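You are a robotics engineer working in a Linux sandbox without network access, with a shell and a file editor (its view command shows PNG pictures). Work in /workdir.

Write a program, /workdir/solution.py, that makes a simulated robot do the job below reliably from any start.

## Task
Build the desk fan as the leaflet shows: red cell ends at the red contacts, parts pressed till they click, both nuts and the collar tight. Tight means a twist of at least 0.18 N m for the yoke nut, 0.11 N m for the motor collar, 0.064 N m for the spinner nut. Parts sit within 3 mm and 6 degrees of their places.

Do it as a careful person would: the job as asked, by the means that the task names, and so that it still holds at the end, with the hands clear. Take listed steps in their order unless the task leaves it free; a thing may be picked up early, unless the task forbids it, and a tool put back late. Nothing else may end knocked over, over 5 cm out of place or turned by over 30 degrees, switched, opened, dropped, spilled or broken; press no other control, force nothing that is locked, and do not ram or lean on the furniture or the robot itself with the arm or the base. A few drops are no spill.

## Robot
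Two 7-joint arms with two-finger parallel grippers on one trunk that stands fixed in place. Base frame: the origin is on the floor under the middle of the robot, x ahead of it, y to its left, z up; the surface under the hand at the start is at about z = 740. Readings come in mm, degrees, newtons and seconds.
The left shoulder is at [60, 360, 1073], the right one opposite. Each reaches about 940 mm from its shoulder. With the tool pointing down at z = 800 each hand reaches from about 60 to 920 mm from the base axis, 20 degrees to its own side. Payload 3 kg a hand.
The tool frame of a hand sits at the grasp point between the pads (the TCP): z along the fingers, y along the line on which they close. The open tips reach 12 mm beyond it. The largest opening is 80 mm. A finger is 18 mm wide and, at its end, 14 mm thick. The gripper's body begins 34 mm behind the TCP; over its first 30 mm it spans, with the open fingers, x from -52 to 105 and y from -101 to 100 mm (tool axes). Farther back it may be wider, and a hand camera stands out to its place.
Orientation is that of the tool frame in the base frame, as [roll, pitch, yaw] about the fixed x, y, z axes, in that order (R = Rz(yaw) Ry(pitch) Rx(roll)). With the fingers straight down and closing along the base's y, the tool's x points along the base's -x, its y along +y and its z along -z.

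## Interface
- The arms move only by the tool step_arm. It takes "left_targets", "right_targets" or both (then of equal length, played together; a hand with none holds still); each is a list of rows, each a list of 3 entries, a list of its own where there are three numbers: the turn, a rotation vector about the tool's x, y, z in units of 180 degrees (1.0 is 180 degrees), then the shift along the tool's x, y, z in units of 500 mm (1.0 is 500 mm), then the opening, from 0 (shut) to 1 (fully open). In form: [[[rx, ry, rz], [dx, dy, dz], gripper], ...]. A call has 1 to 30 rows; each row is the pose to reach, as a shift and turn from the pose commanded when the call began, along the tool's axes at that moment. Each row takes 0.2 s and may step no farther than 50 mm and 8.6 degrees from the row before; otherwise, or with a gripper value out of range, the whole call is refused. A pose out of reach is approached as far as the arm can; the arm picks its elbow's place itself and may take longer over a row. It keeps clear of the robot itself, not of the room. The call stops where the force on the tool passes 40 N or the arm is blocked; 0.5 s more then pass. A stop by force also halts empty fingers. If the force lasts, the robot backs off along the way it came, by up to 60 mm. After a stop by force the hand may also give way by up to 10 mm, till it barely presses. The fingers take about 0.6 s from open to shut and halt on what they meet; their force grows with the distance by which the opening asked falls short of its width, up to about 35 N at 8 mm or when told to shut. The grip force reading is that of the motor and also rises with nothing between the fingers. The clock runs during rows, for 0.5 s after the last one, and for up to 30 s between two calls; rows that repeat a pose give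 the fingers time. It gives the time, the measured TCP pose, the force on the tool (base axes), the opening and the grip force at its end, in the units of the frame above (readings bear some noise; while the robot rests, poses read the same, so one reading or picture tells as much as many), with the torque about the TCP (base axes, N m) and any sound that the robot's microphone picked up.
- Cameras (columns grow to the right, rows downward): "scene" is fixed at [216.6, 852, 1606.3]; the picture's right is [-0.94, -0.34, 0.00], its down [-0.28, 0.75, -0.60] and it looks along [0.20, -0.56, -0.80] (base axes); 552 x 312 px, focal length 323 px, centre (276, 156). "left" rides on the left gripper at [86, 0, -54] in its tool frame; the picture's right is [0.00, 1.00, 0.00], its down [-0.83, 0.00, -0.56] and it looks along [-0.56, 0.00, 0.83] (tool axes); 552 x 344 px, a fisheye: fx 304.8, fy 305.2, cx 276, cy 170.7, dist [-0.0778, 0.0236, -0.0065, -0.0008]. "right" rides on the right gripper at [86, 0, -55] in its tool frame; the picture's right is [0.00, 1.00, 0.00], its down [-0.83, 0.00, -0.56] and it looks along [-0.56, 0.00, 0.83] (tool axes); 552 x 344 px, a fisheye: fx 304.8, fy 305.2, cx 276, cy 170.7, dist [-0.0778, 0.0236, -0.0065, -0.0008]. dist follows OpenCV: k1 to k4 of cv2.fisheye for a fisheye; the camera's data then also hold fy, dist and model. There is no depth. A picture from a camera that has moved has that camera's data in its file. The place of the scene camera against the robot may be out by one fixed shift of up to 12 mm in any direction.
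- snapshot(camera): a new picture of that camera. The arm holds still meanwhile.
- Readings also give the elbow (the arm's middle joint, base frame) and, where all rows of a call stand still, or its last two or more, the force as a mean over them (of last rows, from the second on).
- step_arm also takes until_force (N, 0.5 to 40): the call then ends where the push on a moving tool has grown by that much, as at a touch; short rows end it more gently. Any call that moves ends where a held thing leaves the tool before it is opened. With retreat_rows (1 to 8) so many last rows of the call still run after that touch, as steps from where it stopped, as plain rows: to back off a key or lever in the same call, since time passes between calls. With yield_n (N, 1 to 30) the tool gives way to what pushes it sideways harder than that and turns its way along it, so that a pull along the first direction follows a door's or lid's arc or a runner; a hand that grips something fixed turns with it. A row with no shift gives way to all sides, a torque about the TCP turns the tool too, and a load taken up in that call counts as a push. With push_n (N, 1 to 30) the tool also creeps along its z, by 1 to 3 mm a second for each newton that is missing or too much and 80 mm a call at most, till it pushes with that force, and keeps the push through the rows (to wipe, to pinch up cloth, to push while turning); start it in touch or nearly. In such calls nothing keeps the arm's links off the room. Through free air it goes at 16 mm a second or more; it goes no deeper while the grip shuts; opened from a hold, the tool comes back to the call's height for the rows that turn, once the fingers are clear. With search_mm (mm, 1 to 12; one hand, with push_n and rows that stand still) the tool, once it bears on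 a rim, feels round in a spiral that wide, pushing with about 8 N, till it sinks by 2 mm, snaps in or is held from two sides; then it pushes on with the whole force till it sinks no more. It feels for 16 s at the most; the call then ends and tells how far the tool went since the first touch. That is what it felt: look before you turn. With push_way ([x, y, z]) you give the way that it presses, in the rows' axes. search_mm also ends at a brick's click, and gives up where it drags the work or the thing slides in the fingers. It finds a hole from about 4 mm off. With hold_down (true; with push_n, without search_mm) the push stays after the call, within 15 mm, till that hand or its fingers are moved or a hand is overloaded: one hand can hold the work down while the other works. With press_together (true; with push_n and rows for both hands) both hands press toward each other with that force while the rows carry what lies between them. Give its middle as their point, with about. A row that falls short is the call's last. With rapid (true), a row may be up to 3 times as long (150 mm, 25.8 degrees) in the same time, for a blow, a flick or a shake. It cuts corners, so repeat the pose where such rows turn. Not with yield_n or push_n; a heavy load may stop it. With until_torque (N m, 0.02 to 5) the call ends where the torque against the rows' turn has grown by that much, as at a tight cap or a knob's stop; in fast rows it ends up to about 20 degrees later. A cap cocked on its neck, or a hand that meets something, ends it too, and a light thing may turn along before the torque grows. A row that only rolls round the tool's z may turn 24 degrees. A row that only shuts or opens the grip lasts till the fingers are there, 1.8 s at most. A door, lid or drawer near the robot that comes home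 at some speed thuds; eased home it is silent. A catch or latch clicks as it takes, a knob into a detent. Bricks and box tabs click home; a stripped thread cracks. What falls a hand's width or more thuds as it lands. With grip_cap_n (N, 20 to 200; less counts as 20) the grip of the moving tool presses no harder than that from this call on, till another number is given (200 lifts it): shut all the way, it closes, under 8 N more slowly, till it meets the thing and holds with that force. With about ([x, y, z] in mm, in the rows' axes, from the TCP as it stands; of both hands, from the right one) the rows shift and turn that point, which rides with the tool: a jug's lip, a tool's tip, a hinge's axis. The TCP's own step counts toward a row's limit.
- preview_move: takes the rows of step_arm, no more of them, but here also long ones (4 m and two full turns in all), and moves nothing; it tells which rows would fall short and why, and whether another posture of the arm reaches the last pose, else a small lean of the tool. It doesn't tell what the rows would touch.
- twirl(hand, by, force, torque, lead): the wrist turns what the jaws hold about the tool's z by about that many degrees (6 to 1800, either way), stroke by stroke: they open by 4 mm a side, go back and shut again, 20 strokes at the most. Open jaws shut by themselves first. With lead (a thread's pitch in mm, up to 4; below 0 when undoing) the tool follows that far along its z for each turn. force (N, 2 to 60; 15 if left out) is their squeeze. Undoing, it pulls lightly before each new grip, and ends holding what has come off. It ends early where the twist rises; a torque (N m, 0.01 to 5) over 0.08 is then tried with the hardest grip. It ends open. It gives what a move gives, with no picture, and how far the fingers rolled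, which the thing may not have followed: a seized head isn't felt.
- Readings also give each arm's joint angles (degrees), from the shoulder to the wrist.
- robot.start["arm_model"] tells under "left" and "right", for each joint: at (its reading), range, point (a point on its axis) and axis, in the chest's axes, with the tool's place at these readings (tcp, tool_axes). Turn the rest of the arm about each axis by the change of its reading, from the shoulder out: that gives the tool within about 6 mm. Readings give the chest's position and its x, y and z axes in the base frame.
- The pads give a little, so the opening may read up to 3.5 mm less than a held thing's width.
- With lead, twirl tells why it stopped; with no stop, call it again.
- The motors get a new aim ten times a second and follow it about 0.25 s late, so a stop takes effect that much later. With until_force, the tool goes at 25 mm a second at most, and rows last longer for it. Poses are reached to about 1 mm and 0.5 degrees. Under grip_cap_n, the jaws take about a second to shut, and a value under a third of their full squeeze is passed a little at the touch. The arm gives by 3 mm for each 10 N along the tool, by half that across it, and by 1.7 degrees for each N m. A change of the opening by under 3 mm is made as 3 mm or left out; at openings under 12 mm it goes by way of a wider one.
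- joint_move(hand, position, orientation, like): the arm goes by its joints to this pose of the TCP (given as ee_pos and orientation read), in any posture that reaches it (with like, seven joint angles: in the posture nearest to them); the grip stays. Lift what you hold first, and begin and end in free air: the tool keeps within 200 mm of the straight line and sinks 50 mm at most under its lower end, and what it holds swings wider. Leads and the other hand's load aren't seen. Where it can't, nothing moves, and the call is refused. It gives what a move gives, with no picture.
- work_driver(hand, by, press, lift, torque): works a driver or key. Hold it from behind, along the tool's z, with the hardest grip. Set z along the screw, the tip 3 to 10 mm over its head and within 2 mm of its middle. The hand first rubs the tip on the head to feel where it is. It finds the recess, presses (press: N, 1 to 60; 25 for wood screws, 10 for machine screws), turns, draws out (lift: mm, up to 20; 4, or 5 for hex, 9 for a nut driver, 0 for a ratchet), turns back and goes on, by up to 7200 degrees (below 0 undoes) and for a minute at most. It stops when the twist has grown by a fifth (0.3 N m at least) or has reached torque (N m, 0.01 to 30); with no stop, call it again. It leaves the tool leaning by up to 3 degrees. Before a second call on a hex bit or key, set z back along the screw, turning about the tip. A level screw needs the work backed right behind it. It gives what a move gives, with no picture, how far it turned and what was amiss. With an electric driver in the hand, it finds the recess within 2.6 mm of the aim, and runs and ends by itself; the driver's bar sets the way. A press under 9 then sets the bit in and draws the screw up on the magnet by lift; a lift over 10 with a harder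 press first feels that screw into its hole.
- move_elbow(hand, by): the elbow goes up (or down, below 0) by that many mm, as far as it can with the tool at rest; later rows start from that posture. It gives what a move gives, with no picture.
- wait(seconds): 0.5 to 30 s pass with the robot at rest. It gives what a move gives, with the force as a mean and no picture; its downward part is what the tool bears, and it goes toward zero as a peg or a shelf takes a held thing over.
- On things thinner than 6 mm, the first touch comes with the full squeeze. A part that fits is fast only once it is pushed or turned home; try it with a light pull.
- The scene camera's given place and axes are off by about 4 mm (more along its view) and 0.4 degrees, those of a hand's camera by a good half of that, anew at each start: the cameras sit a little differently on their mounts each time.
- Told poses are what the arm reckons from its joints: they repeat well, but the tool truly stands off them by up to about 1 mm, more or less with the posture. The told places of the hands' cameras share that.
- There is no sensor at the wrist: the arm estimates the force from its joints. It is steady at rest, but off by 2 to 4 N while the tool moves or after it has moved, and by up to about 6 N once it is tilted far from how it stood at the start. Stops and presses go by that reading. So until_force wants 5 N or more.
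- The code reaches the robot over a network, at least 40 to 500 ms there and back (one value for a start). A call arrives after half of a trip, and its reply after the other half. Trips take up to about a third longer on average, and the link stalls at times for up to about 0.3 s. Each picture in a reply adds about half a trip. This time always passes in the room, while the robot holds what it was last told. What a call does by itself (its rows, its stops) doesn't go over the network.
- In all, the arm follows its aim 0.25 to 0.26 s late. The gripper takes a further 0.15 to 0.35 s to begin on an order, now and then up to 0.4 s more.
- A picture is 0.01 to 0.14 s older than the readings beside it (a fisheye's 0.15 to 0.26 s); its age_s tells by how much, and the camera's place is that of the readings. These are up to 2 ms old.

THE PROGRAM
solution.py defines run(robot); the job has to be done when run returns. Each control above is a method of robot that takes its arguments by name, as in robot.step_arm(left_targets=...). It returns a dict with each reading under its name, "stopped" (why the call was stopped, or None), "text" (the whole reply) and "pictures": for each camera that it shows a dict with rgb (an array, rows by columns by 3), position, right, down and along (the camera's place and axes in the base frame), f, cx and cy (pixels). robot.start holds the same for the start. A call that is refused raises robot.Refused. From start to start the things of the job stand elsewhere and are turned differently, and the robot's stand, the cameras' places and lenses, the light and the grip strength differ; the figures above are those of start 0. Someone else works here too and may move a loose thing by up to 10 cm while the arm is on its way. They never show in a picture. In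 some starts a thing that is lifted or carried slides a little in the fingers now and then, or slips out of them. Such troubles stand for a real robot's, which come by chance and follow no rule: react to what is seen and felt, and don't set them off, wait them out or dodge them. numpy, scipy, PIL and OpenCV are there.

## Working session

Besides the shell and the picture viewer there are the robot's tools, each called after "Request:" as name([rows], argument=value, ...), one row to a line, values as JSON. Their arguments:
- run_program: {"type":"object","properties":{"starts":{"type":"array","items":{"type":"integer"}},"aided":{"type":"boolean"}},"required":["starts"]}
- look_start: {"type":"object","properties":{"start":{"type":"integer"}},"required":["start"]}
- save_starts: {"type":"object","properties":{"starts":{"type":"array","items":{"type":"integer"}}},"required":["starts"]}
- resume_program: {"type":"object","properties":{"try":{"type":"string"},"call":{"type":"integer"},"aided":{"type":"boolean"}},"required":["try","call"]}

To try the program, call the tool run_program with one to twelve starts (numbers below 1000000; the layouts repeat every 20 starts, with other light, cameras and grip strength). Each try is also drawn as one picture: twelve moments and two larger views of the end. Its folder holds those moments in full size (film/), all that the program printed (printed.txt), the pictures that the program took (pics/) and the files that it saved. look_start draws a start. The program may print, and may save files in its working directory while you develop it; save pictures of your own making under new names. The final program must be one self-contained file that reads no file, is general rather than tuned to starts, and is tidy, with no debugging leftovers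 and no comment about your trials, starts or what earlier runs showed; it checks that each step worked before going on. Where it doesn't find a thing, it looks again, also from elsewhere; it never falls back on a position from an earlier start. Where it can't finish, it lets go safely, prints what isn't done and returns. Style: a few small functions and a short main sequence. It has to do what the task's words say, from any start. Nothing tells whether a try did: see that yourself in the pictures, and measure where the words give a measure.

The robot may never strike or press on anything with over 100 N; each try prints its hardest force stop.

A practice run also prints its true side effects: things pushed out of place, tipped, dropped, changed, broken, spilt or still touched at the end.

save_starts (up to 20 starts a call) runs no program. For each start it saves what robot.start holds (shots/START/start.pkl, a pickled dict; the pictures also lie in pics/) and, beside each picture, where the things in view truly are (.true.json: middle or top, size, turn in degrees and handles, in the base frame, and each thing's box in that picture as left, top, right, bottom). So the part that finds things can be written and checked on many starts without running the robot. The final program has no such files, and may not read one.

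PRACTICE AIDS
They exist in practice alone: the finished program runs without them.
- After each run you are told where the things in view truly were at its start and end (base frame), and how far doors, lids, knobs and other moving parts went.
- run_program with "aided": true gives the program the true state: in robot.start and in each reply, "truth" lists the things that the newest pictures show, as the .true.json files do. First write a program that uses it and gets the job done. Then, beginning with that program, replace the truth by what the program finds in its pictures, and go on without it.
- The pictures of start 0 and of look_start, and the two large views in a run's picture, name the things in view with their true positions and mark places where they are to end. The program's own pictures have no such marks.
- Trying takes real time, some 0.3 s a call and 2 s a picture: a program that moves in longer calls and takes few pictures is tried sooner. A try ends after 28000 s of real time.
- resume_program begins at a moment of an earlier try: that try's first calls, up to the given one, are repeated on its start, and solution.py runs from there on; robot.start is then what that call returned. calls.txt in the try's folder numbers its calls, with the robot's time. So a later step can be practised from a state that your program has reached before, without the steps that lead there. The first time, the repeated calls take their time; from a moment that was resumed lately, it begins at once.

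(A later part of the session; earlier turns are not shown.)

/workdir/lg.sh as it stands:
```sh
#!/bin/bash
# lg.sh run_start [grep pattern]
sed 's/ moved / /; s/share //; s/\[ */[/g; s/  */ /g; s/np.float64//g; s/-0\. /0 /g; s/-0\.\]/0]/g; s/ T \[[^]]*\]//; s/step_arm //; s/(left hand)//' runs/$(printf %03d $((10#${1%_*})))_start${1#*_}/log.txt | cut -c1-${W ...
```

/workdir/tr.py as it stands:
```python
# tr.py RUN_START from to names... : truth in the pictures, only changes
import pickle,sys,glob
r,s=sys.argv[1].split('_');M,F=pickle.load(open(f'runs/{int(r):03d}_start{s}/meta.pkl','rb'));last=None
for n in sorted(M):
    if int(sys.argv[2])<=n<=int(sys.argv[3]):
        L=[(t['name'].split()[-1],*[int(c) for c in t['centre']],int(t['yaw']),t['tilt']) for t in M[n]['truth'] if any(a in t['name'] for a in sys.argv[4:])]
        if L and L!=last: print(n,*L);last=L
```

```bash
cd /workdir && cat src/ea_find.py
```

```text
# ---------------------------------------------------------------- finding things

class Plan:
    """The table from above, in squares of 2 mm, as some views agree on it."""

    def __init__(self, views):
        self.views, self.area = views, True
        self.grid = np.stack(np.meshgrid(np.arange(130, 960, 2.0), np.arange(-490, 840, 2.0), TABLE + 6), -1)[:, :, 0]
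        points = self.grid.reshape(-1, 3)
        self.paints, self.weights = np.zeros((2, len(views), len(points)), np.float32)
        for view, paints, weights in zip(views, self.paints, self.weights):
            slant = np.linalg.norm(points[:, :2] - view.eye[:2], axis=1) / (view.eye[2] - TABLE)
            near = np.flatnonzero(slant < 1.3)
            near = near[view.sees(points[near])]
            paints[near], weights[near] = view.paints(points[near]), np.exp(-(slant[near] / 0.6) ** 2)
        self.paints, self.weights = self.paints.astype(np.int16), self.weights / (self.weights.sum(0) + 1e-9)

    def bound(self, leaflet):
        """Leaves out what is beyond the mat or behind the leaflet."""
        labels, _ = ndimage.label(ndimage.binary_opening(self.share(MAT) > 0.6, iterations=3))
        mat = cv2.findNonZero(np.uint8(labels == 1 + np.bincount(labels.ravel())[1:].argmax()))
        x, y, _ = np.moveaxis(apply(turn(z=-heading(leaflet)), self.grid - leaflet[:3, 3]), -1, 0)
        mat = cv2.fillConvexPoly(np.zeros(x.shape, np.uint8), cv2.convexHull(mat), 1)
        return ndimage.binary_erosion(mat, iterations=4) & ((x < -6) | (np.abs(y) > 220))

    def share(self, paint):
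        return (self.weights * (self.paints & paint > 0)).sum(0).reshape(self.grid.shape[:2])

    def patches(self, paint):
        """The points of each patch of a paint, without the faint rim that tall things cast."""
        paint, level = (paint | STEEL, 0.65) if paint & STEEL else (paint, 0.3)
        share = self.share(paint)
        labels, _ = ndimage.label(ndimage.binary_closing((share > level) & self.area, iterations=2))
        for k, box in enumerate(ndimage.find_objects(labels)):
            inside = np.where(labels[box] == k + 1, share[box], 0)
            if np.count_nonzero(inside) >= 6 and ndimage.binary_erosion(inside, np.ones((2, 2))).any():
                yield self.grid[box][inside > 0.7 * inside.max()]

    def best_views(self, point, radius, count=3):
        """The views that show a round place best."""
        ring = point + Round(radius, 0, 0).surface(radius / 2)
        merit = [view.sees(ring).mean() ** 3 / np.linalg.norm(view.eye - point) ** 2 for view in self.views]
        return [self.views[k] for k in np.argsort(merit)[::-1][:count] if merit[k] > 0.3 * max(merit)]


def span(points):
    """The middle and the diameter of the circle round some points, seen from above."""
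    middle, radius = cv2.minEnclosingCircle(cv2.convexHull(points[:, :2].astype(np.float32)))
    return np.array(middle), 2 * radius


def bare_share(part, pose, views):
    """How much of the table just beside a part's outline shows bare mat."""
    middle, size = span(apply(pose, part.cloud))
    grid = np.stack(np.meshgrid(*[np.linspace(-25 - size / 2, 25 + size / 2, 60)] * 2, 0), -1)[:, :, 0] + np.r_[middle, TABLE]
    bare = [[True]]
    for view in views:
        seen = shown(view, grid, [(part.shape, pose)])
        away = ndimage.distance_transform_cdt(seen | ~view.sees(grid), "taxicab")
        bare.append(view.paints(grid[seen & (away > 1) & (away < 4)]) == MAT)
    return np.concatenate(bare).mean()


def judge(items, views, turns):
    """Fits shapes onto each view from a rough start. Returns how like them the thing is, and their motion."""
    scores, motions = [], []
    for view in views:
        motion, edges, _ = fit(items, [view], (6, 6, 0, 0, 0, 6 * turns), reaches=(8, 5, 3, 2))
        scores.append(edges * paint_share([(shape, motion @ pose) for shape, pose in items], [view]))
        motions.append(motion)
    return np.mean(scores), motions[np.argmax(scores)]


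def likeliest(part, poses, views, reach, count=8):
    """Slides a part round each of the poses. Returns the few at which it shows its paints best."""
    offsets = np.stack(np.meshgrid(*[spaced(-reach, reach, max(1.5, reach / 10))] * 2), -1)
    shares = [cv2.GaussianBlur(paint_share(part.items(pose), views, offsets=offsets), (3, 3), 0.6) for pose in poses if views]
    order = np.argsort([-share.max() for share in shares])[:count]
    return [shift(*offsets.reshape(-1, 2)[shares[k].argmax()]) @ poses[k] for k in order if shares[k].max() > 0.15]


def recognise(part, plan, last_seen):
    """How like the part each fitting patch is, and each place where it was last seen, with its pose there."""
    for pose in last_seen:
        middle, size = span(apply(pose, part.cloud))
        views = plan.best_views(np.r_[middle, TABLE], size / 2 + 5)
        if views:
            score, motion = judge(part.items(pose), views, len(part.rests()) > 1)
            yield score, motion @ pose
    first = part.shape[0].paint
    for paint, key in ((first, np.vstack([solid.marks for solid in part.shape[:2] if solid.paint == first])), (NOT_MAT, part.cloud)):
        rests = [(rest, *span(apply(rest, key))) for rest in part.rests()]
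        for middle, size in map(span, plan.patches(paint)):
            starts = [shift(*(middle - at)) @ rest for rest, at, expected in rests if 0.7 * expected - 5 < size < 1.3 * expected + 8]
            views = plan.best_views(np.r_[middle, TABLE], size / 2 + 5)
            starts = likeliest(part, starts, views[:2], 42 if part.cloud[:, 2].max() > 66 else 6)
            tried = [(*judge(part.items(start), views[:1], len(rests) > 1), start) for start in starts]
            if tried:
                _, motion, start = max(tried, key=lambda entry: entry[0])
                score, last = judge(part.items(motion @ start), views, len(rests) > 1)
                yield score, last @ motion @ start


def identify(parts, plan):
    """Shares out the patches among parts. Returns the pose of each part that is found."""
    places, entries = [], {}
    for part in {part.name: part for part in parts}.values():
        last_seen = [twin.pose for twin in parts if twin.name == part.name and twin.pose is not None]
        for score, pose in recognise(part, plan, last_seen):
            middle = span(apply(pose, part.cloud))[0]
            if not any(np.linalg.norm(middle - place) < 30 for place in places):
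                places.append(middle)
            key = part.name, np.linalg.norm(middle - np.array(places), axis=1).argmin()
            entries[key] = max(entries.get(key, (0, None)), (score, pose), key=lambda entry: entry[0])
    scores = np.array([[entries.get((part.name, k), [0])[0] for k in range(len(places))] for part in parts])
    return {parts[n]: entries[parts[n].name, k][1] for n, k in zip(*linear_sum_assignment(scores, maximize=True)) if scores[n, k] > 0.22}


def find_leaflet(plan):
    """The leaflet's pose, by the straight edge on which it stands."""
    bare, best = plan.share(MAT).astype(np.float32), (-np.inf, None)
    for yaw in np.arange(-30, 31, 1.5):
        x, y, _ = np.moveaxis(apply(turn(z=-yaw), np.stack(np.meshgrid(*[np.arange(-240, 241, 2)] * 2, 0), -1)[:, :, 0]), -1, 0)
        inside, before = (x > 0) & (x < 16) & (np.abs(y) < 210), (x > -16) & (x < 16) & (np.abs(y) < 226)
        match = cv2.filter2D(1 - 2 * bare, -1, np.float32(2.0 * inside - before), borderType=cv2.BORDER_CONSTANT)
        match[:, plan.grid[0, :, 0] < 450] = match[:, plan.grid[0, :, 0] > 930] = 0
        best = max(best, (match.max(), shift(*plan.grid.reshape(-1, 3)[match.argmax(), :2], TABLE) @ turn(z=yaw)), key=lambda entry: entry[0])
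    return best[1] @ turn(y=30)
```

```bash
cd /workdir && cat src/e_parts.py src/f_bench.py
```

```text
# ---------------------------------------------------------------- the parts (mm, z = 0 where they stand)

ANY_YAW, ALONG_Y, ALONG_X = tuple(range(0, 360, 15)), (0, 180), (90, 270)
SIDES, TILTS = (-1, 1), (0, 15, -15, 30, -30, 45)

# The twist that is tight, the thread's turns, the height of the grip for turning, and a push with which the
# foot holds well over that twist before it slips on the mat.
Thread = namedtuple("Thread", "twist turns grip push")
# For a part that can topple: the grip along x for tipping it, the rim that only one of its ends shows,
# the turns about x in which it can rest, and how many of these are likely without a fall.
Side = namedtuple("Side", "point width rim tilts usual", defaults=(None, (0, 90, 180), 1))


class Part:
    """A part, and what the leaflet says about it.

    onto, seat: the part that takes it, and its pose in that part's frame. entry: how far above its seat it
    begins to engage. grips: point, width and tool yaws. spins: the turns about z that make no difference.
    press: the hardest push with which it is to be clicked home. short: the fingers leave it so far above its
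    seat, to be pressed or screwed down from there. beds: the heights at which the axis of a rod may lie."""

    def __init__(self, name, shape, onto=None, seat=np.eye(4), entry=0.0, grips=(), spins=ANY_YAW,
                 press=0, short=0.0, thread=None, side=None, beds=(), grain=3.5):
        self.name, self.shape, self.onto, self.seat, self.entry = name, shape, onto, seat, entry
        self.grips, self.spins, self.press, self.short, self.thread = grips, spins, press, short, thread
        self.side, self.beds, self.tilts = side, beds, TILTS[:1] if thread else TILTS
        self.hangs = any(np.hypot(*point[:2]) > 40 for point, _, _ in grips)
        self.cloud = np.vstack([solid.surface(grain) for solid in shape])
        self.pose, self.riders = None, []
        self.fast, self.tumbled, self.turned = False, False, 0.0

    @property
    def item(self):
        return self.shape, self.pose

    @property
    def home(self):
        return self.onto.pose @ self.seat

    def items(self, pose):
        """Its shape at a pose, with the shapes of all that is mounted on it."""
        return [(self.shape, pose)] + [(rider.shape, pose @ inv(self.pose) @ rider.pose) for rider in self.riders]

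    def points(self):
        return np.vstack([apply(part.pose, part.cloud) for part in (self, *self.riders)])

    def move_to(self, pose):
        for rider in self.riders:
            rider.pose = pose @ inv(self.pose) @ rider.pose
        self.pose = pose

    def stage(self, pose):
        """0 where it stands, 1 on its side, 2 upside down."""
        return int(lean(pose) + 45) // 90 if self.side else 0

    def rested(self, pose):
        """The same pose, but just touching the table."""
        return raised(pose, TABLE - apply(pose, self.cloud)[:, 2].min())

    def attitudes(self):
        """The ways in which it may rest on the table, but for its place and yaw."""
        if self.beds:
            return [shift(z=TABLE + bed) @ turn(x=-90) for bed in self.beds]
        tilts = self.side.tilts[:None if self.tumbled else self.side.usual] if self.side else (0,)
        return [self.rested(turn(x=tilt)) for tilt in tilts]

    def rests(self):
        """The ways in which it may rest on the table, in small steps of yaw."""
        step = 6 if self.cloud[:, 0].max() > 60 and self.spins != ANY_YAW else 15
        return [turn(z=yaw) @ attitude for attitude in self.attitudes()
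                for yaw in range(0, 360 // len(self.spins) if abs(attitude[2, 2]) > 0.9 else 360, step)]

    def nearest_rest(self, pose):
        rests = [shift(*pose[:2, 3]) @ turn(z=heading(pose)) @ attitude for attitude in self.attitudes()]
        return min(rests, key=lambda rest: apart(rest, pose) + angle_between(rest, pose))

    def is_aloft(self):
        """Whether it lies on something else than the table."""
        rest = self.nearest_rest(self.pose)
        return apart(rest, self.pose) > 3.5 or angle_between(rest, self.pose) > 8

    def settle(self):
        if not self.is_aloft():
            self.move_to(self.nearest_rest(self.pose))


def make_parts():
    """The foot, then the other parts in the leaflet's order."""
    def ring(radius, z=0):
        return Round(radius, z, z, "t")

    def contacts(y):
        return (Block((29 * s, 41.1 * s), (y - 0.7, y + 0.7), (4.2, 18.7)) for s in SIDES)

    foot = Part("foot", painted(CREAM, Round(68.1, 3.9, 10.8, "tb", 62.4), Round(65, 10.8, 13.8, "i", 62.4), Round(64, 0, 4.2, ""))
                + painted(STEEL, Round(8.85, 4.2, 37), Round(3.9, 37, 58, "s"), *contacts(-30.3))
                + painted(RED | ORANGE, *contacts(38.2)), grips=[((0, 0, 33), 17.7, ANY_YAW)], spins=(0,))
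    board = Part("board", painted(GREY | CREAM, Block((13.1, 24.9), (-5.9, 5.9), (1.6, 11.7)), Round(2.4, 11.7, 26.5, "ts", at=(19, 0)))
                 + painted(GREY | BLACK, Block((-24.9, -13.1), (-5.9, 5.9), (1.6, 11.7)), Round(1.2, 11.7, 27.2, "s", at=(-19, 0)))
                 + painted(BLUE, Block((-27, 27), (-7.9, 7.9), (0, 1.6))),
                 foot, shift(0, -44.1, 9.2), 6, [((0, 0, 18), 50, ALONG_X)], (0,), press=30,
                 side=Side((0, 0, 13), 53.6, None, (0, 101, -101), 3))
    cells = [Part("cell", painted(GREEN, Round(9.2, -32.4, 21.5)) + painted(RED, Round(9.2, 21.5, 32.4)),
                  foot, shift(35 * s, 4, 14.7) @ turn(x=-90), 7, [((0, -13, 0), 65, ALONG_Y)], (0,),
                  press=30, short=5, beds=(13.5, 9.2)) for s in SIDES]
    weight = Part("weight", painted(STEEL, Round(18.55, 0, 18, "tbsi", 9.3)), foot, shift(z=4.6), 53,
                  [((0, 0, 22), 36.8, ANY_YAW)], side=Side((0, 0, 15), 36.8, None, (0, 90)))
    cover = Part("cover", painted(CREAM, Round(68.1, 0, 14.9, "tb"), Block((-13.15, 13.15), (-13.15, 13.15), (14.9, 27.8), "xyt"))
                 + painted(STEEL | MAT, Round(9.9, 14.9, 27.81, "t"))
                 + painted(BLACK | GREY | MAT, *(Round(4.1, 16.2, 16.5, "t", at=(19 * s, -44.05)) for s in SIDES)),
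                 foot, shift(z=11.9), 32, [((0, 0, 30.2), 27.5, ALONG_X + ALONG_Y)], (0,), press=30)
    button = Part("button", painted(TEAL, Round(6.5, 0, 7.3, "ts"), Round(5.2, 7.3, 9, "t")), board, shift(-19, 0, 21.7), 6.5,
                  [((0, 0, 13.5), 13, ANY_YAW)], press=18, side=Side((0, 5.5, 8), 13, ring(2.1)))
    knob = Part("knob", painted(YELLOW, Round(10.4, 0, 10.2, "ts"), Round(9.4, 10.2, 12.1, "t")), board, shift(19, 0, 21.3), 6.5,
                [((0, 0, 14), 21, ANY_YAW)], press=30, side=Side((0, 3, 11), 21, ring(3.9)))
    yoke = Part("yoke", painted(TEAL, *(solid for s in SIDES for solid in (
        Block((-21.2, 21.2), (14.3 * s, 21.2 * s), (0, 10.7)), Block((14.3 * s, 21.2 * s), (-14.3, 14.3), (0, 10.7), "y"),
        Block((21.2 * s, 78 * s), (-12.2, 12.2), (0, 10.7), "x"), Block((78 * s, 86 * s), (-12, 12), (0, 73.4)),
        *(Block((78 * s, 86 * s), (5.3 * t, 12 * t), (73.4, 95.3)) for t in SIDES)))),
        cover, shift(z=17), 14, [((82 * s, 0, 68), 24.2, (90 - 90 * s,)) for s in SIDES], (0, 180),
        side=Side((82, 0, 60), 8, None, (0, 96)))
    nut = Part("yoke nut", painted(STEEL, Round(20, 0, 14.7, "tb"), Round(18.3, 14.7, 17.2, "t")), foot, shift(z=41.6), 10,
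               [((0, 0, 15), 40, ANY_YAW)], short=7.5, thread=Thread(0.18, 6, 21, 12), side=Side((0, 0, 14), 40, ring(4.1)))
    drum = Part("drum", painted(CREAM | GREY, Round(70.1, 14.8, 69, "tbi", 67.7), Round(20.6, 0, 21.5, "ti", 16.65), Round(62, 0, 10, ""),
                                *(Block((70.1 * s, 86.3 * s), (-5.2, 5.2), (38.8, 49.2)) for s in SIDES)),
                yoke, shift(z=36), 24, [((0, 69 * s, 62), 2.5, ALONG_Y) for s in SIDES], (0, 180), press=30)
    caps = [Part("cap", painted(STEEL, Block((-15.5, 15.5), (-7.2, 7.2), (0, 13.7)), Block((-15.1, 15.1), (-6.9, 6.9), (13.7, 21.8))),
                 yoke, shift(82 * s, 0, 85.5) @ turn(z=90), 14, [((0, 0, 18), 31, ALONG_X)], (0, 180), press=18,
                 side=Side((0, 0, 16), 31, Block((-12.2, 12.2), (-4.2, 4.2), (0, 0), "xy"), usual=2)) for s in SIDES]
    motor = Part("motor", painted(STEEL, Round(15.9, 0, 25.4), Round(15.91, 8.3, 20.3, "tb"), Round(2.9, 31.4, 64, "s"))
                 + painted(YELLOW | ORANGE, Round(8, 25.4, 31.4)), drum, shift(z=3.5), 15.5,
                 [((0, 0, 31.7), 32, ANY_YAW)], press=30, short=3, side=Side((0, 0, 17), 32, None, (0, 90), 2))
    collar = Part("collar", painted(STEEL, Round(25.45, 0, 18.9, "tb", 9.3), Round(24.65, 18.9, 19.8, "ti", 9.3)), drum, shift(z=14), 5,
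                  [((0, 0, 21.5), 51, ANY_YAW)], short=5, thread=Thread(0.11, 3, 25.5, 7), side=Side((0, 0, 14), 51, ring(22)))
    rotor = Part("rotor", painted(TEAL, Round(16.2, 0, 22.4, "ti", 3.2)) + painted(TEAL | MAT, Round(60, 2, 15, "", 16.2)),
                 motor, shift(z=34), 31, [((0, 0, 29), 33.3, ANY_YAW)])
    spinner = Part("spinner nut", painted(ORANGE, Round(11.5, 0, 9.2, "ts"), Round(9.9, 9.2, 11, "t")), motor, shift(z=58), 2.5,
                   [((0, 0, 13.5), 23, ANY_YAW)], short=6, thread=Thread(0.064, 6, 16, 6), side=Side((0, 3, 11), 23, ring(3.2)))
    guard = Part("guard", painted(CREAM, Round(70.1, 4, 7.4, "t", 63.8), Round(66, 0, 8.7, "i", 63.8), Round(20.95, 8, 20.7, "ti", 13.6))
                 + painted(STEEL | MAT, Round(63.8, 0, 7.4, "")), drum, shift(z=65), 6, [((0, 0, 27), 41.6, ANY_YAW)], press=30)
    badge = Part("badge", painted(YELLOW, Round(12.9, 0, 8.2, "ts"), Round(11.05, 8.2, 10.9, "t")),
                 guard, shift(z=17), 6, [((0, 0, 15.5), 25, ANY_YAW)], press=30, short=4, side=Side((0, 2, 10), 25, ring(10.9, 10.9)))
    return [foot, board, *cells, weight, cover, button, knob, yoke, nut, drum, *caps, motor, collar, rotor, spinner, guard, badge]


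def make_fixtures():
    """The leaflet's stand and the cells' tray."""
    return [Part("leaflet", painted(STEEL, Block((0, 1), (-210, 210), (0, 297)), Block((1, 110), (-208, 208), (70, 250), "")), grain=12),
            Part("tray", painted(STEEL, Block((-42, 42), (-24, 24), (0, 9), "")))]


CAMERA, GAZE = np.array([86.0, 0.0, -54.5]), np.array([-0.563, 0.0, 0.827])
HAND_BODY = [Block((-20, 20), (-102, 102), (-68, -34.5), ""), Block((-30, 30), (-104, 104), (-125, -68), ""),
             Block((-46, 46), (-46, 46), (-170, -100), ""),
             Block((-55, -27), (-20, 20), (-100, -43.5), ""), Block((20, 100), (-20, 20), (-102, -66), ""),
             Block((72, 99), (-20, 20), (-66, -47), ""), Block((72, 109), (-20, 20), (-85, -56), "")]


def finger_shape(opening):
    inner = opening / 2
    return [Block((-x, x), (s * inner, s * (inner + y)), z, "") for s in SIDES for x, y, z in (
        (9, 14.5, (2, 12)), (10, 19, (-10, 2)), (11, 27, (-35, -10)))]


WIDE_HAND = HAND_BODY + [Block((-9, 9), (-60, 60), (-35, 12), "")]


# ---------------------------------------------------------------- what is where, and what the hands can do

# A part's pose before it is taken, the tool's pose and the width there, the part's pose when let go and at rest.
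Move = namedtuple("Move", "cost hand source pick width goal result home")
GAP = 5.0


class Bench:
    """The table as far as it is known."""

    def __init__(self, robot):
        self.left, self.right = self.hands = Hand(robot, "left"), Hand(robot, "right")
        self.parts = make_parts()
        self.foot = self.parts[0]
        self.leaflet, self.tray = self.fixtures = make_fixtures()
        self.spots, self.parked = None, set()
        self.surveys = self.setbacks = 0

    def named(self, *names):
        return [part for name in names for part in self.parts if part.name == name]

    def things(self, but=()):
        held = [hand.held for hand in self.hands]
        return [part for part in self.parts + self.fixtures if part.pose is not None and part not in (*but, *held)]

    def cloud(self, but=()):
        return np.vstack([np.zeros((1, 3))] + [apply(part.pose, part.cloud) for part in self.things(but)])

    def travel(self, hand, goal, opening=None):
        """Takes a hand to the goal, no higher than needed. The other one gets out of the way first."""
        self.park(self.right if hand is self.left else self.left)
        self.parked.discard(hand)
        self.lead(hand, goal, opening)

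    def park(self, hand):
        if hand not in self.parked:
            self.lead(hand, shift(*hand.chain.shoulder[:2], 1100) @ turn(z=55 if hand is self.left else -55) @ shift(400) @ DOWN)
            self.parked.add(hand)

    def lead(self, hand, goal, opening=None):
        """Leads a hand along a free route; by its joints where there is none or the arm falls short."""
        if apart(hand.aim, hand.pose) > 2.5:
            hand.aim = hand.pose
        legs = self.free_route(hand, goal) if hand.held or abs(hand.joints[2]) < 50 else None
        if legs:
            check(hand.play(sum(legs, []) + [goal] * 2, opening), "the arm was stopped on its way")
        if not legs or not hand.is_at(goal):
            hand.swing(goal)
            check(hand.play(between(hand.aim, goal) + [goal] * 2, opening) and hand.is_at(goal), "the arm did not get there")

    def free_route(self, hand, goal):
        cloud, floor = self.cloud(), max(hand.aim[2, 3], goal[2, 3])
        if apart(hand.aim, goal) > 80:
            hanging = max((tool[2, 3] - apply(tool @ hand.hold, hand.held.cloud)[:, 2].min()
                           for tool in (hand.aim, goal) if hand.held), default=0)
            floor = max(floor, TABLE + 60 + max(15, hanging))
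        for height in np.arange(floor, 1200, 30):
            legs = hand.chain.route(hand.joints, hand.aim, goal, height)
            if legs and all(room(WIDE_HAND, tool, cloud) > 18 and (not hand.held or room(hand.held.shape, tool @ hand.hold, cloud) > 18)
                            for tool in legs[1]):
                return legs
        return None

    # ---- planning

    def foot_is_handy(self):
        """Whether the foot stands clear of the leaflet, and where the left hand can work on it from straight above."""
        middle = self.foot.pose[:2, 3]
        clear = np.linalg.norm(self.leaflet.points()[:, :2] - middle, axis=1).min()
        return clear > 100 and 380 < np.linalg.norm(middle - self.left.chain.shoulder[:2]) < 750

    def can_stand(self, hand, tool, opening, cloud):
        """Whether a hand can come down to a tool pose without touching anything."""
        if too_low(tool) > 0.2:
            return False
        joints = hand.chain.posture(tool)
        if hand.chain.slack(joints) < 5 or hand.chain.slack(hand.chain.solve(raised(tool, 70), joints)) < 3:
            return False
        return arm_room(hand.chain, joints, cloud) > 10 and comes_down(tool, opening, cloud)

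    def moves(self, hand, part, picks, goals, home=False):
        """The ways for a hand to take a part by one of the picks to one of the goals (cost, pose let go, pose at rest)."""
        others = self.cloud([part])
        around = np.vstack([others, apply(picks[0][1], part.cloud)])
        holds = np.array([inv(source) @ tool for _, source, tool, _ in picks])
        places = np.array([goal for _, goal, _ in goals]).reshape(-1, 4, 4) @ holds[:, None]
        drops = too_low(places)
        chance = np.random.default_rng(self.setbacks).uniform(0, 15 * self.setbacks, len(picks))
        costs = np.add.outer(chance + [cost + hand.chain.strain(tool) for cost, _, tool, _ in picks], [goal[0] for goal in goals]) + 30 * drops ** 2
        can_pick, tried = {}, set()
        for k, n in zip(*np.unravel_index(np.argsort(costs, axis=None, kind="stable"), costs.shape)):
            _, source, pick, width = picks[k]
            if k not in can_pick:
                can_pick[k] = self.can_stand(hand, pick, width + 2 * GAP, around)
            if can_pick[k] and drops[k, n] < 8:
                place = raised(places[k, n], drops[k, n])
                key = (np.round(place, 2) + 0.0).tobytes()
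                if key not in tried and self.can_stand(hand, place, width + 4, others) and can_carry(hand.chain, pick, place):
                    yield Move(costs[k, n] + hand.chain.strain(place), hand, source, pick, width, *goals[n][1:], home)
                tried.add(key)

    def free_spots(self, part, near, avoid, count=8):
        """Bare places on the table that the left hand reaches well, far from the poses to avoid."""
        grid = self.spots
        for pose in avoid:
            grid = grid[np.linalg.norm(grid - pose[:2, 3], axis=1) > 200]
        out = np.linalg.norm(grid - self.left.chain.shoulder[:2], axis=1)
        cloud, radius = self.cloud([part]), np.linalg.norm(part.cloud[:, :2], axis=1).max()
        gap = cKDTree(cloud[:, :2]).query(grid)[0] - radius
        cost = np.linalg.norm(grid - near[:2, 3], axis=1) / 3 + np.abs(out - 560) / 2 - 2 * np.minimum(gap, 70)
        spots = []
        for k in np.argsort(cost):
            if gap[k] > 22 and 400 < out[k] < 740 and all(np.linalg.norm(grid[k] - spot) > 65 for spot in spots):
                spots.append(grid[k])
        return spots[:count]

    def put_downs(self, part, pose, tip=False, avoid=()):
        """The handiest moves that set a part on a free spot, as it lies or tipped by a quarter turn toward standing."""
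        rest = part.nearest_rest(pose)
        rest = part.rested(turn(z=-heading(rest)) @ shift(*-rest[:3, 3]) @ rest)
        leaning = [(0, rest)]
        if tip:
            tilt, way = (0, np.sign(rest[2, 1])) if part.stage(pose) == 1 else (part.side.tilts[1], 1)
            rest = part.rested(turn(x=tilt))
            leaning = [(20 * left, part.rested(turn(x=tilt + way * left))) for left in (6, 12, 18, 24)]
        spots = [(15 * rank + abs(yaw) / 10, shift(*spot) @ turn(z=heading(pose) + yaw))
                 for rank, spot in enumerate(self.free_spots(part, pose, avoid)) for yaw in range(-180, 180, 30)]
        goals = [(far + awkward, spot @ attitude, spot @ rest) for far, spot in spots for awkward, attitude in leaning]
        picks = list(grips(part, pose, TILTS, rough=not tip))
        for hand in self.hands:
            yield from handiest(self.moves(hand, part, picks, goals))

    def onward(self, part, pose):
        """The handiest moves that bring a part on: to its seat if it stands, else toward standing."""
        if part.stage(pose):
            return self.put_downs(part, pose, tip=True)
        homes = [raised(part.home, part.short) @ turn(z=spin) for spin in part.spins]
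        return handiest(self.moves(self.left, part, list(grips(part, pose, part.tilts)), [(0, home, home) for home in homes], home=True))

    def has_room_at_seat(self, part):
        cloud = self.cloud([part])
        return any(self.can_stand(self.left, tool, width + 4, cloud) for _, _, tool, width in grips(part, raised(part.home, part.short), part.tilts))

    def plan(self, part):
        """The next move for a part: one that brings it to its seat, or after which it can be brought on."""
        for moves in ([] if part.is_aloft() else self.onward(part, part.pose), self.put_downs(part, part.pose)):
            for move in moves:
                if move.home or any(self.onward(part, move.result)):
                    return move
        return None


def handiest(moves):
    return sorted(islice(moves, 14), key=lambda move: move.cost)


def can_carry(chain, pick, place):
    return chain.route(chain.posture(pick), pick, place, max(pick[2, 3], place[2, 3]) + 90) is not None


def rough_grips(part, pose):
    """Grips across the middle of a lying part at any yaw. They do to carry it, though it may turn in them."""
    points = apply(pose, part.cloud)
    for yaw in ANY_YAW:
        frame = shift(*points.mean(0)) @ turn(z=heading(pose) + yaw)
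        x, y, _ = apply(inv(frame), points).T
        low, high = y[np.abs(x) < 10].min(), y[np.abs(x) < 10].max()
        if high - low < 68:
            yield 150 + 4 * abs(wrap(yaw, 90)), apply(inv(pose) @ frame, (0, (low + high) / 2, 0)), high - low, (yaw,)


def grips(part, pose, tilts, rough=False):
    """Each way to grip a part: its cost, the part's pose or one that looks the same, the tool's pose, the width."""
    stage = part.stage(pose)
    choices = [(0, *grip) for grip in ([(part.side.point, part.side.width, ALONG_X)] if stage else part.grips)]
    if rough and not part.hangs and (stage == 1 or part.beds):
        choices += rough_grips(part, pose)
    sources = [pose @ turn(z=spin) for spin in (part.spins[::2] if stage == 2 else (0,))]
    for source, tilt, (cost, point, width, yaws) in product(sources, tilts, choices):
        corner = 12 * np.cos(np.radians(tilt)) + 9 * abs(np.sin(np.radians(tilt)))
        for yaw in yaws:
            tool = shift(*apply(source, point)) @ turn(z=heading(source) + yaw) @ turn(y=tilt) @ DOWN
            yield cost + 3 * abs(tilt), source, raised(tool, max(corner - 12, TABLE + 1.5 + corner - tool[2, 3])), width


def room(shape, pose, cloud):
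    """How far a shape keeps from a cloud of points."""
    local = apply(inv(pose), cloud[(np.abs(cloud - pose[:3, 3]).max(1) < 180) & (cloud[:, 2] > pose[2, 3] - 80)])
    return min(solid.distance(local).min(initial=100.0) for solid in shape)


def comes_down(tool, opening, cloud):
    """Whether a hand on its way straight down to a pose misses all points of a cloud."""
    body = cloud[(np.abs(cloud[:, :2] - tool[:2, 3]).max(1) < 190) & (cloud[:, 2] > TABLE + table_room(tool, HAND_BODY) - 3)]
    tips = cloud[(np.abs(cloud[:, :2] - tool[:2, 3]).max(1) < 45 + opening / 2) & (cloud[:, 2] > tool[2, 3] - 18)]
    for points, boxes, margin in ((tips, finger_shape(opening), 0.6), (body, HAND_BODY, 2.0)):
        for box in boxes:
            enter, leave = slab(apply(inv(tool), points), -tool[2, :3], box.low - margin, box.high + margin)
            if np.any(np.maximum(enter.max(1), 0) < leave.min(1)):
                return False
    return True


def table_room(tools, boxes):
    corners = np.array([(box.low, box.high) for box in boxes])
    return tools[..., 2, 3] - TABLE + (corners * tools[..., None, None, 2, :3]).min(-2).sum(-1).min(-1)


def too_low(tools):
    """By how much tool poses have to be raised to keep the hand off the table."""
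    return np.maximum(0, np.maximum(1.2 - table_room(tools, WIDE_HAND), 2.7 - table_room(tools, HAND_BODY)))


def arm_room(chain, joints, cloud):
    """How far the wrist and the forearm keep from the table, the other arm and a cloud of points."""
    tool, points, _ = chain.forward(joints)
    spine = np.vstack([np.linspace(points[3], points[5], 7), apply(tool, (0, 0, -195))])
    other_arm = np.linalg.norm(spine[:, :2] - chain.shoulder[:2] * [1, -1], axis=1).min() - 160
    return min(spine[:, 2].min() - TABLE, other_arm, cKDTree(spine).query(cloud[::8])[0].min(initial=200.0)) - 70
```

```bash
cd /workdir && diff old/src_run40/ea_find.py src/ea_find.py; cat det1.py | head -50; ./lg.sh 041_103 | grep -n "state" 
```

```text
53a54,65
> def bare_share(part, pose, views):
>     """How much of the table just beside a part's outline shows bare mat."""
>     middle, size = span(apply(pose, part.cloud))
>     grid = np.stack(np.meshgrid(*[np.linspace(-25 - size / 2, 25 + size / 2, 60)] * 2, 0), -1)[:, :, 0] + np.r_[middle, TABLE]
>     bare = [[True]]
>     for view in views:
>         seen = shown(view, grid, [(part.shape, pose)])
>         away = ndimage.distance_transform_cdt(seen | ~view.sees(grid), "taxicab")
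>         bare.append(view.paints(grid[seen & (away > 1) & (away < 4)]) == MAT)
>     return np.concatenate(bare).mean()
> 
> 
58c70
<         motion, edges = fit(items, [view], (6, 6, 0, 0, 0, 6 * turns), reaches=(8, 5, 3, 2))
---
>         motion, edges, _ = fit(items, [view], (6, 6, 0, 0, 0, 6 * turns), reaches=(8, 5, 3, 2))
101c113
<             if not any(np.linalg.norm(middle - place) < 22 for place in places):
---
>             if not any(np.linalg.norm(middle - place) < 30 for place in places):
from devdata import *
import time
ims=[]
for s in map(int,sys.argv[2:]):
    V,T=survey2(s) if s>=20 else survey_views(s);t=time.time();plan=Plan(V);parts=make_parts();L=find_leaflet(plan);plan.area=plan.bound(L);F=identify(parts,plan);out=[]
    for p in parts:
        if p not in F: out.append('NO '+p.name);continue
        P=F[p];has=[t_ for t_ in T if TRUTH.get(t_['name'],'badge')==p.name]
        if not has: continue
        c=apply(P,(p.cloud.max(0)+p.cloud.min(0))/2);t_=min(has,key=lambda t:np.hypot(*(c[:2]-t['centre'][:2])));d=np.hypot(*(c[:2]-t_['centre'][:2]))
        e=wrap(heading(P)-t_['yaw']-90*(p.name in('cap','motor')),360/len(p.spins) if p.name!='motor' else 180) if p.spins!=ANY_YAW or p.name=='motor' else 0
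        m=(f' d{d:.0f}' if d>7 else '')+(f' a{e:.0f}' if abs(e)>5 else '')+(' L' if p.side and abs(lean(P)-t_['tilt'])>20 else '')
        if m: out.append(p.name+m)
    print(s,round(time.time()-t),out,L[:2,3],round(heading(L)))
    lf=make_fixtures()[0]
    for v in (V[3],V[8]):
        im=v.rgb.astype(np.uint8).copy()
        for sh,P in [(p.shape,F[p]) for p in F]+[(lf.shape,L)]:
            for u in v.project(apply(P,visible_edges(sh,P,v)[0])): cv2.circle(im,(int(u[0]+.5),int(u[1]+.5)),0 if sh is not lf.shape else 2,(255,0,255),-1)
        ims.append(im)
sheet(ims[:6],3,sys.argv[1])
8:== state before board call 106 t 245.60
45:== state before cell call 203 t 452.40
61:== state before cell call 239 t 515.00
77:== state before weight call 275 t 575.50
92:== state before cover call 302 t 622.10
107:== state before button call 333 t 672.40
122:== state before knob call 360 t 713.60
137:== state before yoke call 392 t 765.10
152:== state before yoke call 452 t 861.20
155:== state before yoke call 485 t 951.60
162:== state before yoke call 522 t 1050.10
185:== state before yoke call 609 t 1250.20
192:== state before yoke call 652 t 1367.00
197:== state before yoke call 691 t 1471.00
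```

```bash
cd /workdir && cat lg.sh dt.sh; W=170 ./lg.sh 041_103 | awk '/state before yoke /{f=1} f' | head -90
```

```text
#!/bin/bash
# lg.sh run_start [grep pattern]
sed 's/ moved / /; s/share //; s/\[ */[/g; s/  */ /g; s/np.float64//g; s/-0\. /0 /g; s/-0\.\]/0]/g; s/ T \[[^]]*\]//; s/step_arm //; s/(left hand)//' runs/$(printf %03d $((10#${1%_*})))_start${1#*_}/log.txt | cut -c1-${W:-220} | grep -E "${2:-.}"
#!/bin/bash
# dt.sh RUN_START from to
awk -v a=$2 -v b=$3 '$1>=a && $1<=b' runs/$(printf %03d $((10#${1%_*})))_start${1#*_}/detail.txt | sed "s/step_arm //; s/ (left hand)//; s/, / /g; s/'until_force': /u/; s/'push_n': /p/; s/'stopped': //; s/'//g" | cut -c1-${W:-170}
== state before yoke call 392 t 765.10
 fit inspect 394 yoke 0.59 [0.1 -0.2 0. ] [0. 0. 0.1] err [0.1 -0.3 -0.9] y0.0
 fit inspect 394 yoke 0.59 [0.1 0 0 ] [0. 0. 0.] z+0.0 err [0.1 -0.3 -1. ] y0.0
 pick yoke left tilt 0 0 stage 0 home
 fit pick 398 yoke 0.49 [0.3 0.1 0. ] [0. 0 -0.2] err [0.4 -0.2 -0.9] y-0.1
 fit pick 398 yoke 0.52 [0 0. 0.] [0. 0 0.] z-0.0 err [0.4 -0.1 -0.9] y-0.1
 fit pick 403 yoke 0.60 [0 0.1 0. ] [0. 0. -0.3] z-0.0 err [0.4 0 -0.9] y0.1
 width 23.80
 fit regard 406 yoke 0.75 [0 0.2 0.3] [0.1 -0.5 0 ] err [-0.6 -0.6 -1.7] y0.4
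 fit regard 408 yoke 0.78 [0 -0.2 -0.3] [0. 0.1 0 ] err [-0.2 -0.4 -1.6] y0.4
 fit line_up 406 foot 7 0.70 [0.4 -0.2 0. ] [0. 0. 0] z-0.0 err [0.4 -0.7 0.4] y-0.7
 fit regard 416 yoke 0.68 [0. 0.5 0.6] [-0.1 1.5 0.1] err [-0.3 0. 0 ] y0.2 tilt1
 gap yoke 3.00 [-2. -0.4] 1.66 [-0.4 -0.1 1.1] 0
 fit follow_foot 421 foot 8 0.24 [0. 0.2 0 ] [0 0. -0.8] z-0.0 err [0.4 -0.5 0.4] y-1.4
!! Setback: the foot is not where it should be
== state before yoke call 452 t 861.20
 fit inspect 454 foot 8 0.27 [-0.1 0.2 0 ] [0 0 -0.3] err [0.3 -0.4 0.4] y-0.9
!! Setback: the foot is not where it should be
== state before yoke call 485 t 951.60
 fit inspect 487 foot 8 0.27 [0.1 0.2 0. ] [0 0. -0.7] err [0.5 -0.5 0.4] y-1.4
 fit inspect 487 foot 8 0.28 [-0.1 0. 0. ] [0 0. 0.3] z-0.1 err [0.4 -0.5 0.5] y-1.1
 fit follow_foot 491 foot 8 0.24 [-0.1 -0.2 0.2] [0 0. -0.5] z-0.2 err [0.3 -0.7 0.6] y-1.5
 fit confirm 491 yoke 0.11 [0.8 0.7 -1.7] [0. 0. -0.8] err [-8.9 -13. -12.8] y5.6 tilt12
 seat yoke [0.8 0.7 -1.7] -0.80
!! Setback: the yoke is not on its seat
== state before yoke call 522 t 1050.10
 fit inspect 524 foot 7 0.59 [0.3 0.4 0. ] [0 0 0.6] err [0.3 -0.3 0.4] y-0.6
 fit inspect 524 foot 7 0.59 [0 0. 0.1] [0 0 0.] z-0.1 err [0.3 -0.3 0.5] y-0.6
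 fit inspect 528 yoke 0.26 [0.2 -1.8 -23. ] [8.9 15.7 174.4] z+7.4 err [-3.6 -6.4 -36.8] y0.4 tilt12
 fit inspect 528 yoke 0.27 [-1.7 -0.2 -0.5] [-0.1 1.1 -0.2] z+9.5 err [-4.4 -6.6 -37.4] y0.1 tilt12
 fit inspect 534 drum 0.75 [0.1 -0.5 0 ] [0 0. -0.3] err [-0.2 -0.4 0.9] y-0.2
 fit inspect 534 drum 0.87 [0.2 0. -1. ] [0 0. 0.1] z+1.0 err [-0.1 -0.4 -0.1] y-0.1
 pick drum left tilt 0 0 stage 0 [562. 590.]
 fit pick 538 drum 0.60 [0.2 0.2 0. ] [0 0. -0.3] err [0.1 -0.2 0.9] y-0.4
 fit pick 538 drum 0.63 [-0.1 -0.3 -1.3] [0 0. 0.4] z+1.3 err [0 -0.5 -0.4] y-0.0
 fit pick 543 drum 0.57 [0.2 1.3 -0.1] [0. 0 0.] z+1.2 err [0.1 0.1 -1.3] y-0.0
 width 2.80
 fit inspect 552 yoke 0.23 [-2.2 -3. -3.1] [-1.7 1.1 0.1] z+14.7 4s err [-5.7 -8.3 -40.9] y0.0 tilt12
 fit inspect 552 yoke 0.23 [0 1.6 -0.3] [1.1 0 -0.2] z+14.7 err [-5.7 -7.5 -41. ] y-0.0 tilt12
 fit inspect 558 guard 0.94 [0.5 -0.1 0 ] [0. 0 0.] 
 fit inspect 558 guard 0.93 [0. 0 0] [0. 0 0.] z+0.0 
 pick guard left tilt 0 0 stage 0 [586. -34.]
 fit pick 562 guard 0.89 [0 0.2 0. ] [0 0 0.] 
 fit pick 562 guard 0.73 [-0.1 0.2 0.2] [0 0 0.] z-0.2 
 fit pick 567 guard 0.64 [-0.2 0.5 0 ] [0 0 0.] z-0.3 
 width 41.00
 fit inspect 576 yoke 0.20 [-3.3 -4.9 -1.2] [-3.3 2.3 0. ] z+20.0 3s err [-7.1 -9.9 -43.1] y-0.6 tilt12
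!! Setback: the yoke is not where it should be
== state before yoke call 609 t 1250.20
 fit inspect 611 foot 7 0.58 [0.3 0. 0. ] [0 0 0.5] err [0.4 -0.5 0.4] y-0.6
 fit inspect 611 foot 7 0.58 [-0.1 0. 0.2] [0 0 0.] z-0.2 err [0.4 -0.5 0.6] y-0.6
 fit inspect 615 yoke 0.24 [5.6 4. -4.3] [3.2 -4.2 0.4] z+12.1 err [-3.6 -6.1 -44.5] y0.7 tilt12
 fit inspect 615 yoke 0.24 [-0.6 -0.4 -0.5] [-0.2 0.3 -0.1] z+13.0 err [-3.9 -6.4 -45. ] y0.6 tilt12
 pick yoke left tilt 0 -5 stage 0 [466. 374.]
!! Setback: the arm did not get there
== state before yoke call 652 t 1367.00
 fit inspect 654 foot 7 0.58 [-0.7 0.1 0. ] [0 0 0.3] err [0. -0.5 0.4] y-0.6
 fit inspect 654 foot 7 0.58 [0 0 0.2] [0. 0 0] z-0.2 err [0. -0.5 0.6] y-0.6
 fit inspect 658 yoke 0.15 [6. 4.4 6.7] [5.7 22.2 172.5] z+1.4 err [-2.3 -9.4 -37.1] y1.4 tilt18
!! Setback: the yoke is not where it should be
== state before yoke call 691 t 1471.00
 fit inspect 693 foot 7 0.58 [0.2 0.1 0. ] [0 0 1.] err [0.2 -0.6 0.4] y-0.5
 fit inspect 693 foot 7 0.57 [-0.1 0. 0.4] [0 0 0] z-0.4 err [0.1 -0.6 0.8] y-0.5
 fit inspect 697 yoke 0.08 [36.4 -19.8 24.6] [39.6 -117.3 -103.3] z+2.3 err [-0.7 -2.1 -67.4] y44.2 tilt18
!! Setback: the yoke is not where it should be
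!! Not done from yoke too many setbacks
end call 705 t 1534.70
```

```bash
cd /workdir && ./dt.sh 041_103 404 422; python3 tr.py 041_103 404 424 yoke cover; cat show.py | head -30; python3 show.py 041_103 406:200:yoke 408:200:yoke 416:200:yoke 421:260:yoke 423:260:yoke 454:260:yoke
```

```text
404 787.8 l 1  [532.7 545.4 838.6] [179.8 0.4 154.0] F [-0.4 -3.2 -2.3] T [0.33 -0.15 0.11] w 23.8 39.2 
405 791.2 l 13  [587.1 174.8 915.5] [179.8 0.3 -172.9] F [-1.4 -0.2 -1.6] T [0.02 -0.09 0.02] w 23.8 38.8 
407 793.5 l 5  [586.6 174.3 865.6] [179.8 0.0 -172.9] F [-1.9 -0.5 -2.3] T [0.0 -0.25 0.05] w 23.8 38.8 
409 795.5 l 1 {u9} [587.8 174.6 852.5] [179.7 0.0 -172.9] F [-2.3 -0.3 0.0] T [0.02 -0.28 0.05] w 23.8 39.1 
410 797.0 l 4  [587.3 174.2 852.7] [179.8 0.0 -172.9] F [-2.5 -1.1 -2.2] T [0.03 -0.27 0.08] w 23.8 38.4 
411 798.5 l 4  [586.1 174.4 852.8] [179.7 0.0 -172.9] F [-0.5 -1.4 -0.7] T [0.15 -0.17 -0.01] w 23.8 39.3 
412 800.1 l 4  [587.4 174.0 853.2] [179.8 0.0 -172.9] F [-0.3 -3.0 -2.8] T [0.33 -0.12 0.03] w 23.8 38.8 
413 801.6 l 4  [586.9 174.0 853.0] [179.8 0.0 -172.9] F [-1.1 -1.7 -2.3] T [0.2 -0.19 -0.05] w 23.8 39.0 
414 802.9 l 1 {u7} [586.4 174.0 846.9] [179.7 0.1 -172.9] F [-0.2 -2.8 -1.9] T [0.18 -0.13 -0.02] w 23.8 38.9 {row 1: touch}
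415 803.9 l 1 {u7} [587.2 173.0 839.2] [179.6 -0.3 -173.0] F [-0.4 -0.1 1.1] T [0.11 -0.02 0.08] w 23.8 39.0 
417 805.4 l 1  [587.1 173.0 840.0] [179.6 -0.3 -173.0] F [-0.9 0.3 0.4] T [0.02 -0.15 0.05] w 23.8 38.8 
418 807.0 l 1  [587.1 172.9 839.7] [179.7 -0.3 -173.0] F [-1.2 -0.3 -0.1] T [-0.04 -0.18 0.14] w 30.8 0.0 
419 807.9 l 1  [587.3 173.6 880.3] [179.6 -0.3 -173.0] F [-0.9 -1.6 -2.1] T [0.15 -0.1 -0.08] w 30.8 0.1 
420 811.3 l 13  [505.9 164.2 941.1] [-179.8 -10.1 116.2] F [-0.8 0.1 -1.7] T [-0.04 -0.08 -0.02] w 79.5 0.1 
422 815.4 l 15  [505.5 162.6 941.0] [179.6 -10.2 -143.9] F [-0.5 -0.1 -1.4] T [-0.06 0.05 0.14] w 79.5 0.0 
406 ('yoke', 506, 165, 895, -173, 0) ('cover', 505, 164, 767, 7, 0) ('nut', 376, -171, 749, -21, 0)
408 ('yoke', 505, 164, 846, -173, 0) ('cover', 505, 164, 767, 7, 0) ('nut', 376, -171, 749, -21, 0)
416 ('yoke', 505, 163, 820, -173, 1) ('cover', 505, 164, 767, 7, 0) ('nut', 376, -171, 749, -21, 0)
421 ('yoke', 515, 177, 828, -180, 12) ('cover', 505, 164, 767, 7, 0) ('nut', 376, -171, 749, -21, 0)
# show.py run n:size[:part] ... -> v/a.png ; overlays the fitted poses
from dev import *
import sys
run=glob.glob(f'runs/{int(sys.argv[1].split("_")[0]):03d}_start'+(sys.argv[1].split('_')[1] if '_' in sys.argv[1] else '*'))[0]
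META,FITS=pickle.load(open(run+'/meta.pkl','rb'));parts=make_parts()
def getview(n):
    m=META[n];return View(dict(m,rgb=cv2.imread(f'{run}/p{n:04d}.png')[:,:,::-1]),m['mount'],[(parts[m['held'][0]].shape,m['tool']@m['held'][1])] if m['held'][0] else [])
if __name__=='__main__':
  ims=[]
  for a in sys.argv[2:]:
    a=a.split(':');n=int(a[0]);v=getview(n);m=META[n]
    if len(a)==1: ims.append(v.rgb.astype(np.uint8));continue
    it={k:P for nn,L,sh in FITS if nn==n for k,P in L}
    c=v.tool[:3,3]+v.tool[:3,2]*10
    if len(a)>2 and a[2] not in('','-'):
        k=[i for i,p in enumerate(parts) if p.name.startswith(a[2].rstrip('2'))][-1 if a[2][-1]=='2' else 0];P=it.get(k,m['parts'][k][1]);c=apply(P,parts[k].cloud.mean(0))
    ims.append(overlay(v,[] if a[-1]=='-' else [(parts[k].shape,P) for k,P in it.items()],c,float(a[1]),400))
  sheet(ims,min(4 if ims[0].shape[1]==400 else 3,len(ims)),'v/a.png')
```

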